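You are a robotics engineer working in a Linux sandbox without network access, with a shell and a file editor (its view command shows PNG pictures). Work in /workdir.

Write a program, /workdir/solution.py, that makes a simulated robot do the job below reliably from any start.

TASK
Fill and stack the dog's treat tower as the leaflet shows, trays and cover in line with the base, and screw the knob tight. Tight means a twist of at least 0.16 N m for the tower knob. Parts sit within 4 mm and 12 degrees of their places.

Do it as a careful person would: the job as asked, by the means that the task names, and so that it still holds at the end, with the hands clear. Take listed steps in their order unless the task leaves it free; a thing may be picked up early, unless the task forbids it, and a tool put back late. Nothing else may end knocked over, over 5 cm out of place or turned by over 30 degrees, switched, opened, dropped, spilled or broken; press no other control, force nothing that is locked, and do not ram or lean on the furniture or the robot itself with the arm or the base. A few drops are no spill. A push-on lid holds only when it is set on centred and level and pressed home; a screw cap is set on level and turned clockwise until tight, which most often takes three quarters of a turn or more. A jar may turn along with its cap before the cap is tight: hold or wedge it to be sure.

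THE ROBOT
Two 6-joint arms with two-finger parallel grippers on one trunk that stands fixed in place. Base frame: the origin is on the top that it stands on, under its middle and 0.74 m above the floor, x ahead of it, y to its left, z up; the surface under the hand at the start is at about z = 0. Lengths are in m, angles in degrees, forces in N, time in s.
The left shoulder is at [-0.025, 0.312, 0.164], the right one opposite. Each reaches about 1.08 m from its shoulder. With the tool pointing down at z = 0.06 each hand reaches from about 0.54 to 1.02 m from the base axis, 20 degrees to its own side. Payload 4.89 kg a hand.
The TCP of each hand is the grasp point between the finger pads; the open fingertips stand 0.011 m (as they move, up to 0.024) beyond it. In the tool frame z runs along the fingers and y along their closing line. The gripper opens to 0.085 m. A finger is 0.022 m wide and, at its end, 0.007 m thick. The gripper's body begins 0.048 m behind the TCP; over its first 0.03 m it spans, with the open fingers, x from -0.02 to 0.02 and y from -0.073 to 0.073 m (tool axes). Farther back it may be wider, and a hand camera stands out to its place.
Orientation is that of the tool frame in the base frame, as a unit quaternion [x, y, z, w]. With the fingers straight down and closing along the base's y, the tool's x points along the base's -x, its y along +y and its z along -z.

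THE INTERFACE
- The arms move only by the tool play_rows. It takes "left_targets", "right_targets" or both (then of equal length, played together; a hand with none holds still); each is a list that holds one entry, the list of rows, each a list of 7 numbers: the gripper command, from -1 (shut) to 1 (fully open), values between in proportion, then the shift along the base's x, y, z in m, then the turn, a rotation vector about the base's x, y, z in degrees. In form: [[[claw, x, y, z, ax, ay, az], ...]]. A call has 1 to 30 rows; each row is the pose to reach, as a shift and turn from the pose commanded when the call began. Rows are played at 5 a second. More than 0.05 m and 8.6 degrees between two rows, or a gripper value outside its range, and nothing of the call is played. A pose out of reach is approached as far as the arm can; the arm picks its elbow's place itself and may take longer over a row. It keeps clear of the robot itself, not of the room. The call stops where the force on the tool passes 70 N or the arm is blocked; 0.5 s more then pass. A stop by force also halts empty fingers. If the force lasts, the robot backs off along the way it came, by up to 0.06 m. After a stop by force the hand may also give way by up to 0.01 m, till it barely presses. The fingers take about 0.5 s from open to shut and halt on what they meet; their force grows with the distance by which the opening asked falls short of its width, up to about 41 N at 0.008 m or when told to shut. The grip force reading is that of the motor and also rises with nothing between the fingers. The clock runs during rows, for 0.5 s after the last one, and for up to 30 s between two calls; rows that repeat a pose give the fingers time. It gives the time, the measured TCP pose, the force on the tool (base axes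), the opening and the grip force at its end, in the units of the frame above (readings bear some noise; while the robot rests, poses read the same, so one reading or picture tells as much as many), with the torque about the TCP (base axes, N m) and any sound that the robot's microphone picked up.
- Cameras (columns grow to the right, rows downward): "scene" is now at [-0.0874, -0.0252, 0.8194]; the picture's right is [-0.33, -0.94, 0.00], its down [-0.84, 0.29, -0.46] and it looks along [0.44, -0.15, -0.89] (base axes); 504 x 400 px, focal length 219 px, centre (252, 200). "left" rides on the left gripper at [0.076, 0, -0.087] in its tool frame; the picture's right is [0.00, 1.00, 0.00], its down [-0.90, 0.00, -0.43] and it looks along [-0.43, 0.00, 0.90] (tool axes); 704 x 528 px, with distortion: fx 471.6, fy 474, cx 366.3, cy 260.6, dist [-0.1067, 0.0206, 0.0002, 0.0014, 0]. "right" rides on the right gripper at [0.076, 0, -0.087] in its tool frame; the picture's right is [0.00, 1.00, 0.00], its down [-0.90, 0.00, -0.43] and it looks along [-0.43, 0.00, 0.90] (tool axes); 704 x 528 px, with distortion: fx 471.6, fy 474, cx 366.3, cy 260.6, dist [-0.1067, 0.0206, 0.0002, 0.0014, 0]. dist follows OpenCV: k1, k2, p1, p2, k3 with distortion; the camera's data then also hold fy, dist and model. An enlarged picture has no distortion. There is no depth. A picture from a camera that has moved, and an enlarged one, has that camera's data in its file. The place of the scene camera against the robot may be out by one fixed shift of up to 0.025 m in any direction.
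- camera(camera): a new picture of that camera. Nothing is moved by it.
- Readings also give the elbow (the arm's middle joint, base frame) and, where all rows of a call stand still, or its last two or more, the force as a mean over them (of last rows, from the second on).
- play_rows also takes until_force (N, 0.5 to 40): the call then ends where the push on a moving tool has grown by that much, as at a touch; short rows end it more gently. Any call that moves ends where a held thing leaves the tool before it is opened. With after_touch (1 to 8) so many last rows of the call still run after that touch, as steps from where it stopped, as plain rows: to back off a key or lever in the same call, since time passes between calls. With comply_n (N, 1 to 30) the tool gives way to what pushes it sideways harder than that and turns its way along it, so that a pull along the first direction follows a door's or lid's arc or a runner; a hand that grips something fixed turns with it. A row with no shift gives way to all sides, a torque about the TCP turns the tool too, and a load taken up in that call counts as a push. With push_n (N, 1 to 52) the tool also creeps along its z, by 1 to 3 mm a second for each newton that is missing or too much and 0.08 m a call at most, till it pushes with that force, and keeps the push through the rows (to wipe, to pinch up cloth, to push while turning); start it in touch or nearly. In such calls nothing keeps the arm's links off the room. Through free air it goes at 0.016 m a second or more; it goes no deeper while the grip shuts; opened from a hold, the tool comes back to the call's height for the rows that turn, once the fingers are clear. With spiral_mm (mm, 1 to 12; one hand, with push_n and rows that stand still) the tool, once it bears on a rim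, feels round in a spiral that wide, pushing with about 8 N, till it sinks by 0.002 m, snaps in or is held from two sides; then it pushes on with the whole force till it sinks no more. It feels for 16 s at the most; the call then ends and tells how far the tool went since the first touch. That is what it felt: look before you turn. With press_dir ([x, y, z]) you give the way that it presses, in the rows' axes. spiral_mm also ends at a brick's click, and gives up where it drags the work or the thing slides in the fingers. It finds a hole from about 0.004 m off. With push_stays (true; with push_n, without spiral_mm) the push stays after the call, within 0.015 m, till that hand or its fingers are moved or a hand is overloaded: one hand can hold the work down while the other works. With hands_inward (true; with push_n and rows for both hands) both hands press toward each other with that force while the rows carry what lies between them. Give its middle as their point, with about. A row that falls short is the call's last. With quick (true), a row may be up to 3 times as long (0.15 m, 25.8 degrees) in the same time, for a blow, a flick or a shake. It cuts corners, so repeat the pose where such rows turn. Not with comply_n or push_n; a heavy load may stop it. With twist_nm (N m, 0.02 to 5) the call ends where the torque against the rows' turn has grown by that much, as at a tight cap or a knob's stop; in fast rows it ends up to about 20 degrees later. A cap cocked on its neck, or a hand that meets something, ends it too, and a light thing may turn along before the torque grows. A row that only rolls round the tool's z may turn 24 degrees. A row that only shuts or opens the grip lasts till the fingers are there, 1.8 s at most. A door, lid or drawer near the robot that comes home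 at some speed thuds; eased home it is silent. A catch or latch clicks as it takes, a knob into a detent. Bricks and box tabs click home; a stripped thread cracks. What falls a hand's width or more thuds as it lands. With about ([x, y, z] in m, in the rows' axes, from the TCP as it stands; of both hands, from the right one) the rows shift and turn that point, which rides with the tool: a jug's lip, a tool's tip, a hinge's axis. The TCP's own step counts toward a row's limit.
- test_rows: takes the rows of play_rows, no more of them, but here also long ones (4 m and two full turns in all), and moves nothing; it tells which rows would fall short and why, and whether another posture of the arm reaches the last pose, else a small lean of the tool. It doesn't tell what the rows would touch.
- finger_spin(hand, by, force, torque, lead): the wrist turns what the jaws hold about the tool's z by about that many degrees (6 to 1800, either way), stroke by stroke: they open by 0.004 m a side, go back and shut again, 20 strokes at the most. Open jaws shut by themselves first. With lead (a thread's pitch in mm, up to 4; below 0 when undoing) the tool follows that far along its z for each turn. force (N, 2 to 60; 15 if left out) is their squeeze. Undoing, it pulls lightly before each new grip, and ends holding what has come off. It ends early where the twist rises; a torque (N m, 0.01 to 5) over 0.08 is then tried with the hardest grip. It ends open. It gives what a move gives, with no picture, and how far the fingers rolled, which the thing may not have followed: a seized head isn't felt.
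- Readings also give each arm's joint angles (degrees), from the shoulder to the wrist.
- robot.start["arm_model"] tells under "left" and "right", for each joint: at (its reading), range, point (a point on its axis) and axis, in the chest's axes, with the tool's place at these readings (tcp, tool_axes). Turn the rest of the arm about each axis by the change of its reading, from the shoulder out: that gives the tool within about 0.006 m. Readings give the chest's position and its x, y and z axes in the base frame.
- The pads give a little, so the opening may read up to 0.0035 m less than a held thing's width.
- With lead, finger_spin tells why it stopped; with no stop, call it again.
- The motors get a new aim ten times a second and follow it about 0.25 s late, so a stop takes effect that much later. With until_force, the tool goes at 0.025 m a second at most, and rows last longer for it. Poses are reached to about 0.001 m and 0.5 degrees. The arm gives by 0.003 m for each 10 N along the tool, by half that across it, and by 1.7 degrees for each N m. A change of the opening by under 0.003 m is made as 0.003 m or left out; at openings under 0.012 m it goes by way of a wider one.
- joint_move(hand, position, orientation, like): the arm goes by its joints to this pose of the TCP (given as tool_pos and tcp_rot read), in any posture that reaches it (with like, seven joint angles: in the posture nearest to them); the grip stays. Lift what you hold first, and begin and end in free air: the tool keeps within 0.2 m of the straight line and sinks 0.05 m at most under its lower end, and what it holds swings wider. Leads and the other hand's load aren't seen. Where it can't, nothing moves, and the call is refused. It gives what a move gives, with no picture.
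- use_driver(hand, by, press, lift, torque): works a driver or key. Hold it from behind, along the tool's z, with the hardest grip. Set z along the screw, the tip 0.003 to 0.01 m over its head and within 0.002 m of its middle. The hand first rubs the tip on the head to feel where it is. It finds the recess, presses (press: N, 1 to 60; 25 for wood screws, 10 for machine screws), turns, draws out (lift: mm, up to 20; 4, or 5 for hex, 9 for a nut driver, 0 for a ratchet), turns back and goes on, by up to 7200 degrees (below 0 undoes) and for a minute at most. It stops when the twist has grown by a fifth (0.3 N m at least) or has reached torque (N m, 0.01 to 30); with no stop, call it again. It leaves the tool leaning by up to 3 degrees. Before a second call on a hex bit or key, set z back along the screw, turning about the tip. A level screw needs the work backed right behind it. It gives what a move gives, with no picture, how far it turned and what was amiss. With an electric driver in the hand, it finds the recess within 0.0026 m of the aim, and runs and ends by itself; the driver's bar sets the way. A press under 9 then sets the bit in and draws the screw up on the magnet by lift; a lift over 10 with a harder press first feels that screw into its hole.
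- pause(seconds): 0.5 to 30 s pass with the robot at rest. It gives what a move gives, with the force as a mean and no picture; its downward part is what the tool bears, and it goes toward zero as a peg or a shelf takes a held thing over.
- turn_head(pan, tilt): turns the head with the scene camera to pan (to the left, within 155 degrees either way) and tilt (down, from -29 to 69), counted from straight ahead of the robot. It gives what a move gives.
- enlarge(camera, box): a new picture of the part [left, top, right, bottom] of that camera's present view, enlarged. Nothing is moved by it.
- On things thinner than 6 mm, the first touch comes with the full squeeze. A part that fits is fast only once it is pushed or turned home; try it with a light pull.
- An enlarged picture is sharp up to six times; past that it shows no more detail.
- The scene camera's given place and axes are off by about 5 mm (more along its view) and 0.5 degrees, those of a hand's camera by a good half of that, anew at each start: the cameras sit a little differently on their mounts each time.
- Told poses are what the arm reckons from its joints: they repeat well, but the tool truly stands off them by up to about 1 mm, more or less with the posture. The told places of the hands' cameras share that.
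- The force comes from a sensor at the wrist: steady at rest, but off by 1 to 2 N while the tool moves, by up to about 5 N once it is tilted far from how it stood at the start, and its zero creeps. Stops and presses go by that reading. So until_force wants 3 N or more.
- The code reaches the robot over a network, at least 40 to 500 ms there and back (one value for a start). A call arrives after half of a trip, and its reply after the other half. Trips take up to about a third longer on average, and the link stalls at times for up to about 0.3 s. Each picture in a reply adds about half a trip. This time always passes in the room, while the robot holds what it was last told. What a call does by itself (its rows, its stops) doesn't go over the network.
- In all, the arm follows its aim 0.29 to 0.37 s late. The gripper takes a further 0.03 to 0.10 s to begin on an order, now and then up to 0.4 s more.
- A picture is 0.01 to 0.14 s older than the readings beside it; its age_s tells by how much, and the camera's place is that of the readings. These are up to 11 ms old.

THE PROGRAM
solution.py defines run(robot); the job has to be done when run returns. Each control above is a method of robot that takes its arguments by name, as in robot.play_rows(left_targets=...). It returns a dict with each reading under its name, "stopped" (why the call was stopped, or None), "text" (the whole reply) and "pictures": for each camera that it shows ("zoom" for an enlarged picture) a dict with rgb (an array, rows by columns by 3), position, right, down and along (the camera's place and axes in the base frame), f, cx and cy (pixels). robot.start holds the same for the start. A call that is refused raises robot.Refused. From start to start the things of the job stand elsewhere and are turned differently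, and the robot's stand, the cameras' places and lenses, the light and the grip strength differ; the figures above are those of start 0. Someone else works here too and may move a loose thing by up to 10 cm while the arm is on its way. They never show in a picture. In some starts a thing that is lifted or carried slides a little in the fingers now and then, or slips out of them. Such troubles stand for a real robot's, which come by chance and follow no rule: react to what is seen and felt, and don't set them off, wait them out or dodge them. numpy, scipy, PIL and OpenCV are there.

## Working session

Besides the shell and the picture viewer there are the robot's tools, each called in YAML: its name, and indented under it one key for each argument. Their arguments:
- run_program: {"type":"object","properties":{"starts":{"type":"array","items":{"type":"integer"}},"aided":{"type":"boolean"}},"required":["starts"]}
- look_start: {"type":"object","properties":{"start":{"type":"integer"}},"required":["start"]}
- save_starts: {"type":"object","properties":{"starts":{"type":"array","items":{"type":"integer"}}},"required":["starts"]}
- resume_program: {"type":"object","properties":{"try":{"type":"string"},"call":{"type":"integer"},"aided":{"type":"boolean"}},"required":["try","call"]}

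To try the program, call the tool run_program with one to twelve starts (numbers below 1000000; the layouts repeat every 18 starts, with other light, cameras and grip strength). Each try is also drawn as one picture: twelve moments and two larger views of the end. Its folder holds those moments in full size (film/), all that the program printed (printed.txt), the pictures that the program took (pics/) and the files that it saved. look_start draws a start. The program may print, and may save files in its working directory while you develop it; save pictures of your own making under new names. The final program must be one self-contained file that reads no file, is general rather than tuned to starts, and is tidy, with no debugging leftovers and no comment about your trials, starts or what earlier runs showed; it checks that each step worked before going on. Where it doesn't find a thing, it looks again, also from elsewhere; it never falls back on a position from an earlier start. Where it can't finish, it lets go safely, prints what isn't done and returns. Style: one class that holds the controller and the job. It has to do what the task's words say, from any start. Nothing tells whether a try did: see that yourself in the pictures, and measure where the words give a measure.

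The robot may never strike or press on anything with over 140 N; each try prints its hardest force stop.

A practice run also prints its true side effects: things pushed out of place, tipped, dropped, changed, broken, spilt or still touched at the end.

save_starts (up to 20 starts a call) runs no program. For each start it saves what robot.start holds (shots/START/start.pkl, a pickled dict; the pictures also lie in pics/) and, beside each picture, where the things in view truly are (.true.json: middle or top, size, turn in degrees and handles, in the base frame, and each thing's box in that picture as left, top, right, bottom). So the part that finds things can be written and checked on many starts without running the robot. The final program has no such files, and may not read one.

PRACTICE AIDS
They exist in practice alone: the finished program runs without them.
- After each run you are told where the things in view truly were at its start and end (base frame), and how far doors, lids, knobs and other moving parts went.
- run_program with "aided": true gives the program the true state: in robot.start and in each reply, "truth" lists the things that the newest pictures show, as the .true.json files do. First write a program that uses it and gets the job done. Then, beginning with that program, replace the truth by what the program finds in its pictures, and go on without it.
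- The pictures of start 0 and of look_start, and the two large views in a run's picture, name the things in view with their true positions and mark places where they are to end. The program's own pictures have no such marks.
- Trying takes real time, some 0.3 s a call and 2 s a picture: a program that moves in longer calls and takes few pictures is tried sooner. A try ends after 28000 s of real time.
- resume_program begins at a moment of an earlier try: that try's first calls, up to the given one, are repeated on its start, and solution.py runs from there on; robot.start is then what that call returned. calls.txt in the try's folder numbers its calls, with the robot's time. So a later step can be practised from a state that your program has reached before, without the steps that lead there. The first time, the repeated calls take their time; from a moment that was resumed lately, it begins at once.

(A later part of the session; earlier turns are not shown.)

```bash
cd /workdir && wc -l src/*.py && cat src/0_head.py
```

```text
  139 src/0_head.py
  191 src/1_arm.py
   96 src/2_move.py
  221 src/3_see.py
  198 src/4_find.py
  313 src/5_handle.py
  145 src/6_job.py
 1303 total
"""Fills and stacks the dog's treat tower as its leaflet shows, and screws the knob tight.

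Poses are 4 x 4 matrices in the robot's base frame. A part's frame lies in the middle of its
underside, with x along its length.
"""
from itertools import product
from types import SimpleNamespace

import cv2
import numpy as np
from scipy.optimize import least_squares
from scipy.sparse.csgraph import dijkstra
from scipy.spatial.transform import Rotation

# The leaflet's steps: each tray with the colour of its two treats, then cover, washer and knob.
LAYERS = (("blue", "beige"), ("yellow", "red"), ("purple", "green"), ("teal", "brown"))

# Length, width and height of the parts.
SIZE = {
    "base": (0.240, 0.120, 0.024),
    "tray": (0.204, 0.058, 0.023),
    "cover": (0.204, 0.058, 0.012),
    "treat": (0.046, 0.024, 0.016),
    "washer": (0.038, 0.038, 0.010),
    "knob": (0.042, 0.042, 0.028),
    "leaflet": (0.420, 0.185, 0.265),
}
SYMMETRY = {"base": 180, "tray": 180, "cover": 180, "treat": 180, "washer": 1, "knob": 45}
COLOURS = {
    ("base", "grey"): (85, 84, 81), ("cover", "orange"): (207, 111, 42),
    ("tray", "blue"): (60, 100, 162), ("tray", "yellow"): (212, 184, 52),
    ("tray", "purple"): (107, 69, 135), ("tray", "teal"): (50, 155, 138),
    ("treat", "beige"): (182, 143, 78), ("treat", "red"): (134, 50, 31),
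    ("treat", "green"): (98, 112, 41), ("treat", "brown"): (78, 46, 24),
    ("washer", "white"): (215, 209, 199), ("knob", "red"): (175, 46, 33),
}
# How a part is gripped: the fingertips' height over its underside, its width there, and the places along it.
# A treat is taken by a pair of lobes, since its waist would wedge on the pads.
GRIP = {
    "tray": (0.006, 0.045, (0, -0.054, 0.054)),
    "cover": (0.002, 0.045, (0, -0.054, 0.054)),
    "treat": (0.007, 0.024, (-0.014, 0.014)),
    "washer": (0.002, 0.038, (0,)),
    "knob": (0.007, 0.042, (0,)),
}
# A treat that only has to be moved aside may also be gripped from end to end: the hand's turn, and its shift.
LENGTHWISE = ((50, 0), (70, 0), (90, 0), (110, 0), (130, 0), (90, -0.006), (90, 0.006))
POST_TOP, POST_SHOULDER = 0.153, 0.138
POCKET_X, POCKET_DEPTH = 0.058, 0.019
DROP_SHIFT = 0.0016  # A treat that is let go tips, and lands this much nearer to the end that was held.
THREAD_PITCH_MM, KNOB_TWIST = 2.0, 26
TIGHT, KNOB_STOP = 0.25, 0.38  # Torques in N m: the least that counts as tight, and where twisting ends.

# The robot: the side on which each arm's links are set off, the links' lengths and the hand.
SIDE = {"left": -1, "right": 1}
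SHOULDER_Z, UPPER_ARM, FOREARM = 0.164, 0.425, 0.392
WRIST_ASIDE, WRIST_LINK, HAND_LENGTH = 0.134, 0.100, 0.242
FULL_OPENING = 0.085
FINGERTIP = ((0.0, 0.0125, 0.029, 0.042, 0.055, 0.068, 0.085), (0.0237, 0.0242, 0.0236, 0.0223, 0.0199, 0.0167, 0.011))
DOWN = np.diag([-1.0, 1.0, -1.0, 1.0])

# How far a part may be off a guess, along and about its own axes (m and radians).
LYING = (0.01, 0.01, 0.0001, 0.0005, 0.0005, 0.2)
ROUGH = (0.01, 0.01, 0.015, 0.005, 0.005, 0.2)
IN_HAND = (0.0018, 0.001, 0.004, 0.005, 0.1, 0.04)
ON_POST = (0.0005, 0.0005, 0.01, 0.005, 0.005, 0.2)
SWELL = 0.0004  # By how much an outline may look wider or narrower than it is.
GOOD_FIT, FAIR_FIT = 0.58, 0.42  # The share of an outline that has to match: anywhere, and where a part is expected.
TRIES = 6


class TreatTower:
    """The robot's controller and the job."""

    class Trouble(Exception):
        """A step did not work."""

    def __init__(self, robot):
        self.robot = robot
        self.state = robot.start
        self.random = np.random.default_rng(0)
        self.foot = {hand: np.array([*robot.start["arm_model"][hand]["point"][0][:2], 0.0]) for hand in SIDE}
        self.opening = dict.fromkeys(SIDE, FULL_OPENING)
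        self.rest = {hand: self.tool(hand) for hand in SIDE}
        self.mount = {hand: np.eye(4) for hand in SIDE}
        self.scene_shift = np.zeros(3)
        self.hand = "right"
        self.held = None
        self.loose = []
        self.absent = []
        self.todo = self.steps()
        self.base = None
        self.leaflet = None
        self.height = SIZE["base"][2]
        self.table = np.array([[-np.inf, -np.inf], [np.inf, np.inf]])
        self.outlines = {kind: self.outline(kind) for kind in SYMMETRY}

    # ---------------------------------------------------------------- poses

    @staticmethod
    def pose(x=0.0, y=0.0, z=0.0, yaw=0.0, pitch=0.0):
        """A shift, followed by turns in degrees about z and then about the turned y."""
        pose = np.eye(4)
        pose[:3, :3] = Rotation.from_euler("ZY", [yaw, pitch], degrees=True).as_matrix()
        pose[:3, 3] = x, y, z
        return pose

    @staticmethod
    def nudge(step):
        """The pose of a shift and a rotation vector, given as six numbers."""
        pose = np.eye(4)
        pose[:3, :3] = cv2.Rodrigues(np.array(step[3:6], float))[0]
        pose[:3, 3] = step[:3]
        return pose

    @staticmethod
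    def apply(pose, points):
        return np.asarray(points) @ np.swapaxes(pose[..., :3, :3], -1, -2) + pose[..., None, :3, 3]

    @staticmethod
    def yaw(pose):
        return float(np.degrees(np.arctan2(pose[1, 0], pose[0, 0])))

    @staticmethod
    def wrap(angle, period=360.0):
        return (angle + period / 2) % period - period / 2

    @staticmethod
    def apart(a, b):
        """The level distance between two poses."""
        return float(np.linalg.norm(a[:2, 3] - b[:2, 3]))

    def raised(self, pose, by):
        return self.pose(z=by) @ pose

    def level(self, pose, z=0.0):
        """The pose that lies level at a height, straight under or over the given one."""
        return self.pose(*pose[:2, 3], z, self.yaw(pose))
```

```bash
cd /workdir && cat src/1_arm.py src/2_move.py
```

```text
    # ---------------------------------------------------------------- the arms and the room

    def joints(self, hand, tools):
        """The arm's posture, elbow up, for each of the tool poses."""
        side, up = SIDE[hand], np.array([0.0, 0.0, 1.0])
        shoulder = self.foot[hand] + SHOULDER_Z * up
        wrist = tools[:, :3, 3] - HAND_LENGTH * tools[:, :3, 2] - shoulder
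        radius = np.hypot(wrist[:, 0], wrist[:, 1])
        heading = np.arctan2(wrist[:, 1], wrist[:, 0]) - side * np.arcsin(np.minimum(WRIST_ASIDE / radius, 1))
        ahead = np.stack([np.cos(heading), np.sin(heading), 0 * heading], 1)
        aside = side * np.cross(up, ahead)
        link = side * np.cross(tools[:, :3, 2], aside)
        link /= np.linalg.norm(link, axis=1, keepdims=True)
        forearm_end = wrist - WRIST_LINK * link - WRIST_ASIDE * aside
        along, height = np.sum(forearm_end * ahead, 1), forearm_end[:, 2]
        bend = np.arccos(np.clip((along**2 + height**2 - UPPER_ARM**2 - FOREARM**2) / (2 * UPPER_ARM * FOREARM), -1, 1))
        lift = np.arctan2(along, height) - np.arctan2(FOREARM * np.sin(bend), UPPER_ARM + FOREARM * np.cos(bend))
        elbow = UPPER_ARM * (np.sin(lift)[:, None] * ahead + np.cos(lift)[:, None] * up)
        roll = np.degrees(np.arctan2(np.sum(link * tools[:, :3, 1], 1), -np.sum(link * tools[:, :3, 0], 1)))
        valid = (radius > WRIST_ASIDE + 0.02) & (np.abs(roll) < 164) & (np.abs(np.degrees(bend) - 88) < 72)
        return SimpleNamespace(shoulder=shoulder + 0 * elbow, elbow=shoulder + elbow, wrist=shoulder + forearm_end,
                               aside=aside, link=link, heading=np.degrees(heading), roll=roll, valid=valid)

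    def arm_spheres(self, hand, arm):
        """Spheres (x, y, z, radius) round the arm's links: those near the trunk, and the outer ones."""
        def chain(start, end, count, radius):
            centres = np.linspace(start, end, count, axis=1)
            return np.concatenate([centres, np.full((*centres.shape[:2], 1), radius)], 2)

        foot, aside = self.foot[hand] + 0 * arm.shoulder, arm.aside
        inner = (chain(foot + [0, 0, 0.01], foot + [0, 0, 0.075], 3, 0.08),
                 chain(foot + [0, 0, 0.1], arm.shoulder + [0, 0, 0.02], 4, 0.064),
                 chain(arm.shoulder + 0.05 * aside, arm.shoulder + 0.16 * aside, 4, 0.068),
                 chain(arm.shoulder + 0.138 * aside, arm.elbow + 0.138 * aside, 10, 0.056))
        outer = (chain(arm.elbow + 0.16 * aside, arm.elbow + 0.01 * aside, 4, 0.068),
                 chain(arm.elbow + 0.007 * aside, arm.wrist + 0.007 * aside, 9, 0.048),
                 chain(arm.wrist - 0.02 * aside, arm.wrist + 0.07 * aside, 3, 0.047),
                 chain(arm.wrist + WRIST_ASIDE * aside - 0.025 * arm.link,
                       arm.wrist + WRIST_ASIDE * aside + WRIST_LINK * arm.link, 4, 0.047))
        return np.concatenate(inner, 1), np.concatenate(outer, 1)

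    def hand_spheres(self, opening, load=None):
        """Spheres round the wrist, the hand's camera and plug, the fingers and the load, in the tool frame."""
        tip, half = np.interp(opening, *FINGERTIP), opening / 2
        spheres = [(0, 0, z, 0.042) for z in (-0.27, -0.21, -0.18, -0.15, -0.12)]
        spheres += [(0, 0, -0.075, 0.028), (0.082, 0, -0.095, 0.021), (0.052, 0, -0.112, 0.014),
                    (-0.043, 0, -0.088, 0.019), (-0.043, 0, -0.103, 0.019)]
        for side in (-1, 1):
            spheres += [(0, side * 0.049, -0.07, 0.022), (0, side * (half + 0.014), tip - 0.054, 0.019),
                        (0, side * (half + 0.005), tip - 0.028, 0.013)]
            spheres += [(x, side * (half + 0.004), tip - 0.007, 0.007) for x in (-0.006, 0.006)]
        if load is not None:
            length, width, height = SIZE[load.kind]
            radius = height / 2
            xs = np.linspace(radius - length / 2, length / 2 - radius, int(length / 0.025) + 1)
            centres = [(x, side * (width / 2 - radius), radius) for x in xs for side in (-1, 1)]
            spheres += [(*centre, radius) for centre in self.apply(load.pose, centres)]
        return np.array(spheres, float)

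    def box(self, frame, length, width, bottom, top):
        """A box that stands on a frame's origin, as its middle's pose and its half size."""
        return frame @ self.pose(z=(bottom + top) / 2), np.array([length, width, top - bottom]) / 2

    @staticmethod
    def outside(points, box):
        """How far each point is from a box."""
        middle, half = box
        return np.linalg.norm(np.maximum(np.abs((points - middle[:3, 3]) @ middle[:3, :3]) - half, 0), axis=1)

    def part_box(self, kind, pose):
        return self.box(pose, *SIZE[kind][:2], 0, SIZE[kind][2])

    def tower_boxes(self):
        if self.base is None:
            return []
        return [self.part_box("base", self.base), self.box(self.base, *SIZE["tray"][:2], 0, self.height),
                self.box(self.base, 0.020, 0.020, 0, POST_SHOULDER), self.box(self.base, 0.012, 0.012, 0, POST_TOP)]

    def fixed_boxes(self):
        """The head with its mast, and the leaflet with its prop."""
        boxes = [self.box(self.pose(), 0.092, 0.092, 0, 0.06), self.box(self.pose(x=-0.012), 0.17, 0.058, 0.06, 0.11),
                 self.box(self.pose(x=0.015, pitch=-13), 0.058, 0.058, 0, 0.8), self.box(self.pose(x=-0.15), 0.2, 0.18, 0.69, 0.96)]
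        if self.leaflet is not None:
            width, depth, height = SIZE["leaflet"]
            card = self.leaflet @ self.pose(yaw=90, pitch=np.degrees(np.arctan2(depth, height))) @ self.pose(x=0.08)
            boxes += [self.box(card, 0.18, width + 0.03, 0, np.hypot(depth, height) + 0.02)]
        return boxes

    def clearance(self, hand, tools, opening, load=None, boxes=(), floor=-np.inf):
        """The least room that the arm, its hand and the load have over these tool poses; negative if out of reach.

        Besides the robot, the walls and the leaflet, it counts the given boxes and a level floor."""
        arm = self.joints(hand, tools)
        if not arm.valid.all():
            return -1.0

        def gap(a, b):
            squares = (np.sum(a[..., :3] ** 2, -1)[..., None] + np.sum(b[..., :3] ** 2, -1)[..., None, :]
                       - 2 * a[..., :3] @ np.swapaxes(b[..., :3], -1, -2))
            return (np.sqrt(np.abs(squares)) - a[..., 3, None] - b[..., None, :, 3]).min()

        def whole(name, posture, poses, spheres):
            radii = np.broadcast_to(spheres[:, 3:], (len(poses), len(spheres), 1))
            return (*self.arm_spheres(name, posture), np.concatenate([self.apply(poses, spheres[:, :3]), radii], 2))

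        inner, outer, tool = whole(hand, arm, tools, self.hand_spheres(opening, load))
        other = self.other(hand)
        rest = self.rest[other][None]
        neighbour = np.concatenate(whole(other, self.joints(other, rest), rest, self.hand_spheres(FULL_OPENING)), 1)
        moving = np.concatenate([inner[:, 7:], outer, tool], 1).reshape(-1, 4)
        gaps = [gap(moving, neighbour[0]) - 0.024, gap(np.concatenate([outer[:, -4:], tool], 1), inner) - 0.014,
                gap(tool[:, 3:], outer[:, 4:13]), (moving[:, 2] - moving[:, 3]).min() - floor,
                (tool[:, :11, 2] - tool[:, :11, 3]).min(), (tool[:, 15, 2] - tool[:, 15, 3]).min(),
                self.table[1, 0] - (moving[:, 0] + moving[:, 3]).max(),
                (moving[:, 1] - moving[:, 3]).min() - self.table[0, 1] + 0.17]
        gaps += [(self.outside(moving[:, :3], box) - moving[:, 3]).min() for box in (*self.fixed_boxes(), *boxes)]
        self.gaps = np.array(gaps)
        return float(min(gaps))

    def to_polar(self, hand, tool):
        """A tool pose as bearing and distance from the arm's foot, height, yaw against the bearing, and lean."""
        x, y, z = tool[:3, 3] - self.foot[hand]
        bearing = np.degrees(np.arctan2(y, x)) + 90 * -SIDE[hand]
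        bearing = self.wrap(bearing) + 90 * SIDE[hand]
        axis = np.cross(DOWN[:3, 2], tool[:3, 2])
        lean = axis / np.sinc(np.arccos(np.clip(-tool[2, 2], -1, 1)) / np.pi)
        yaw = self.yaw(self.nudge([0, 0, 0, *-lean]) @ tool @ DOWN)
        arm = self.joints(hand, tool[None])
        expected = self.wrap(arm.heading[0] - bearing) - arm.roll[0]
        turn = expected + self.wrap(yaw - bearing - expected)
        return np.array([bearing, np.hypot(x, y), z, turn, *np.degrees(self.pose(yaw=-yaw)[:2, :3] @ lean)])

    def from_polar(self, hand, polar):
        bearing, radius, z, turn = polar[:, :4].T
        lean = Rotation.from_rotvec(np.c_[polar[:, 4:], 0 * z], degrees=True)
        tools = np.tile(np.eye(4), (len(polar), 1, 1))
        tools[:, :3, :3] = (Rotation.from_rotvec(np.outer(bearing + turn, [0, 0, 1]), degrees=True) * lean).as_matrix()
        tools[:, :3, 3] = self.foot[hand] + np.c_[radius * np.cos(np.radians(bearing)), radius * np.sin(np.radians(bearing)), z]
        return tools @ DOWN

    @staticmethod
    def polar_length(a, b):
        """The length of a move in metres, where turning counts as the way that takes as long."""
        bearing, radius, z, turn, *lean = np.moveaxis(b - a, -1, 0)
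        arc = np.radians(bearing) * np.maximum(a[..., 1], b[..., 1])
        return np.linalg.norm([arc, radius, z, 0.005 * (bearing + turn), *np.multiply(0.005, lean)], axis=0)

    def route(self, hand, start, goal, opening, load=None):
        """The corners, in polar form, of a clear way between two tool poses; None if there is none."""
        def room(tools):
            return self.clearance(hand, tools, opening, load, self.tower_boxes(), floor=0.022)

        def clear(i, j):
            if (i, j) not in checked:
                checked[i, j] = room(self.from_polar(hand, np.linspace(stops[i], stops[j], int(costs[i, j] / 0.015) + 1)))
            return checked[i, j] >= min(wanted, rooms[i] - 0.001, rooms[j] - 0.001)

        first, last = self.to_polar(hand, start), self.to_polar(hand, goal)
        stops, rooms, checked = [first, last], [room(start[None]), room(goal[None])], {}
        if min(rooms) < -0.5:
            return None
        low, top = sorted((first[2], last[2]))
        for spread, wanted in ((0, 0.014), (1, 0.014), (1, 0.014), (0.5, 0.008), (1, 0.008), (2, 0.008)):
            vias = np.array([np.r_[end[0], end[1] + out, z, end[3:]] for end in (first, last)
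                             for out in (0, -0.08, 0.08) for z in (end[2] + 0.01, end[2] + 0.05, top, top + 0.1)])
            if spread:
                vias = first + self.random.uniform(-0.3, 1.3, (60, 6)).clip(0, 1) * (last - first)
                vias += self.random.normal(size=(60, 6)) * spread * [12, 0.07, 0, 25, 0, 0]
                vias[:, 2] = self.random.uniform(low, top + 0.1 * spread, 60)
            for via, tool in zip(vias, self.from_polar(hand, vias)):
                if room(tool[None]) > 0.015:
                    stops, rooms = stops + [via], rooms + [0.015]
            costs = self.polar_length(np.array(stops)[:, None], np.array(stops)) + 0.04
            while (before := dijkstra(costs, indices=1, return_predecessors=True)[1])[0] >= 0:
                way = [0]
                while way[-1] != 1:
                    way.append(before[way[-1]])
                blocked = next((leg for leg in zip(way, way[1:]) if not clear(*leg)), None)
                if blocked is None:
                    return [stops[index] for index in way]
                costs[blocked] = costs[blocked[::-1]] = 0
        return None

    def park_pose(self, hand):
        """High over the arm's foot, where the arm is out of the other's way and hides little of the table."""
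        return self.from_polar(hand, np.array([[SIDE[hand] * 124.0, 0.22, 0.70, SIDE[hand] * -40.0, 0, 0]]))[0]

    @staticmethod
    def other(hand):
        return "left" if hand == "right" else "right"

    # ---------------------------------------------------------------- moving

    def tool(self, hand):
        pose = np.eye(4)
        pose[:3, :3] = Rotation.from_quat(self.state[f"{hand}_tcp_rot"]).as_matrix()
        pose[:3, 3] = self.state[f"{hand}_tool_pos"]
        return pose

    def width(self, hand):
        return self.state[f"{hand}_width"]

    def span(self, hand):
        """The widest that a hand's fingers will be on its next move."""
        return max(self.opening[hand], self.width(hand))

    def play(self, hand, tools, **options):
        """Plays the tool poses as rows. Returns why the robot stopped, or None."""
        claw = 2 * self.opening[hand] / FULL_OPENING - 1
        origin = self.tool(hand)
        for first in range(0, len(tools), 30):
            chunk = np.array(tools[first:first + 30])
            turns = Rotation.from_matrix(chunk[:, :3, :3] @ origin[:3, :3].T).as_rotvec(degrees=True)
            jumps = np.flatnonzero(np.linalg.norm(turns, axis=1) > 170)
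            if len(jumps):
                cut = first + jumps[0]
                return self.play(hand, tools[first:cut], **options) or self.play(hand, tools[cut:], **options)
            rows = np.c_[np.full(len(chunk), claw), chunk[:, :3, 3] - origin[:3, 3], turns]
            self.state = self.robot.play_rows(**{f"{hand}_targets": [rows.tolist()]}, **options)
            if self.state["stopped"]:
                return self.state["stopped"]
            origin = chunk[-1]
            if np.linalg.norm(self.tool(hand)[:3, 3] - origin[:3, 3]) > 0.005:
                return "out of reach"
        return None

    @staticmethod
    def eased(length, step):
        """Shares of a way, one for each row, that begin and end gently and keep the rows under a step."""
        count = int(np.ceil(length / step)) + 2
        speeds = np.minimum(np.minimum(np.arange(count) + 0.5, np.arange(count)[::-1] + 0.5) / 2, 1)
        return np.cumsum(speeds) / speeds.sum()

    def line(self, start, goal, shares):
        turn = Rotation.from_matrix(goal[:3, :3] @ start[:3, :3].T).as_rotvec()
        tools = np.tile(start, (len(shares), 1, 1))
        tools[:, :3, :3] = Rotation.from_rotvec(np.outer(shares, turn)).as_matrix() @ start[:3, :3]
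        tools[:, :3, 3] += np.outer(shares, goal[:3, 3] - start[:3, 3])
        return tools

    def slide(self, hand, goal, step=0.02, **options):
        """A straight move. Returns why the robot stopped, or None."""
        start = self.tool(hand)
        turn = np.degrees(Rotation.from_matrix(goal[:3, :3] @ start[:3, :3].T).magnitude())
        length = max(np.linalg.norm(goal[:3, 3] - start[:3, 3]), turn * step / 6)
        return self.play(hand, self.line(start, goal, self.eased(length, step)), **options)

    def travel(self, hand, goal):
        """Brings the tool to a pose by a clear way."""
        way = self.route(hand, self.tool(hand), goal, self.span(hand), self.held)
        if way is None:
            raise self.Trouble(f"the {hand} hand has no clear way")
        step = 0.035 if self.held is None else 0.025
        polar = [a + np.outer(self.eased(self.polar_length(a, b), step), b - a) for a, b in zip(way, way[1:])]
        stopped = self.play(hand, self.from_polar(hand, np.concatenate(polar)))
        if stopped:
            raise self.Trouble(f"the {hand} hand didn't get there ({stopped})")

    def grip(self, hand, opening):
        """Moves the fingers alone and returns the width that they reach."""
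        self.opening[hand] = opening
        self.play(hand, [self.tool(hand)] * 3)
        return self.width(hand)

    def park(self, hand):
        if np.linalg.norm(self.tool(hand)[:3, 3] - self.park_pose(hand)[:3, 3]) > 0.01:
            self.travel(hand, self.park_pose(hand))
        self.rest[hand] = self.park_pose(hand)

    def park_both(self):
        for hand in (self.hand, self.other(self.hand)):
            self.park(hand)

    def use(self, hand):
        """Gets the other arm out of a hand's way."""
        self.park(self.other(hand))
        self.hand = hand

    def lower(self, hand, goal, force, gently=0.005):
        """Goes straight to a pose, the last stretch slowly, and ends at a touch. Returns the way that is left."""
        start = self.tool(hand)
        length = np.linalg.norm(goal[:3, 3] - start[:3, 3])
        left = np.r_[np.arange(0, gently, 0.001), np.arange(gently, length, 0.0035)]
        stopped = self.play(hand, self.line(start, goal, 1 - left[left < length][::-1] / length), until_force=force)
        self.note("lower", (stopped or "")[:18], (self.tool(hand)[:3, 3] - goal[:3, 3]) * 1e3, self.state[f"{hand}_contact_force"])
        return self.tool(hand)[2, 3] - goal[2, 3]
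```

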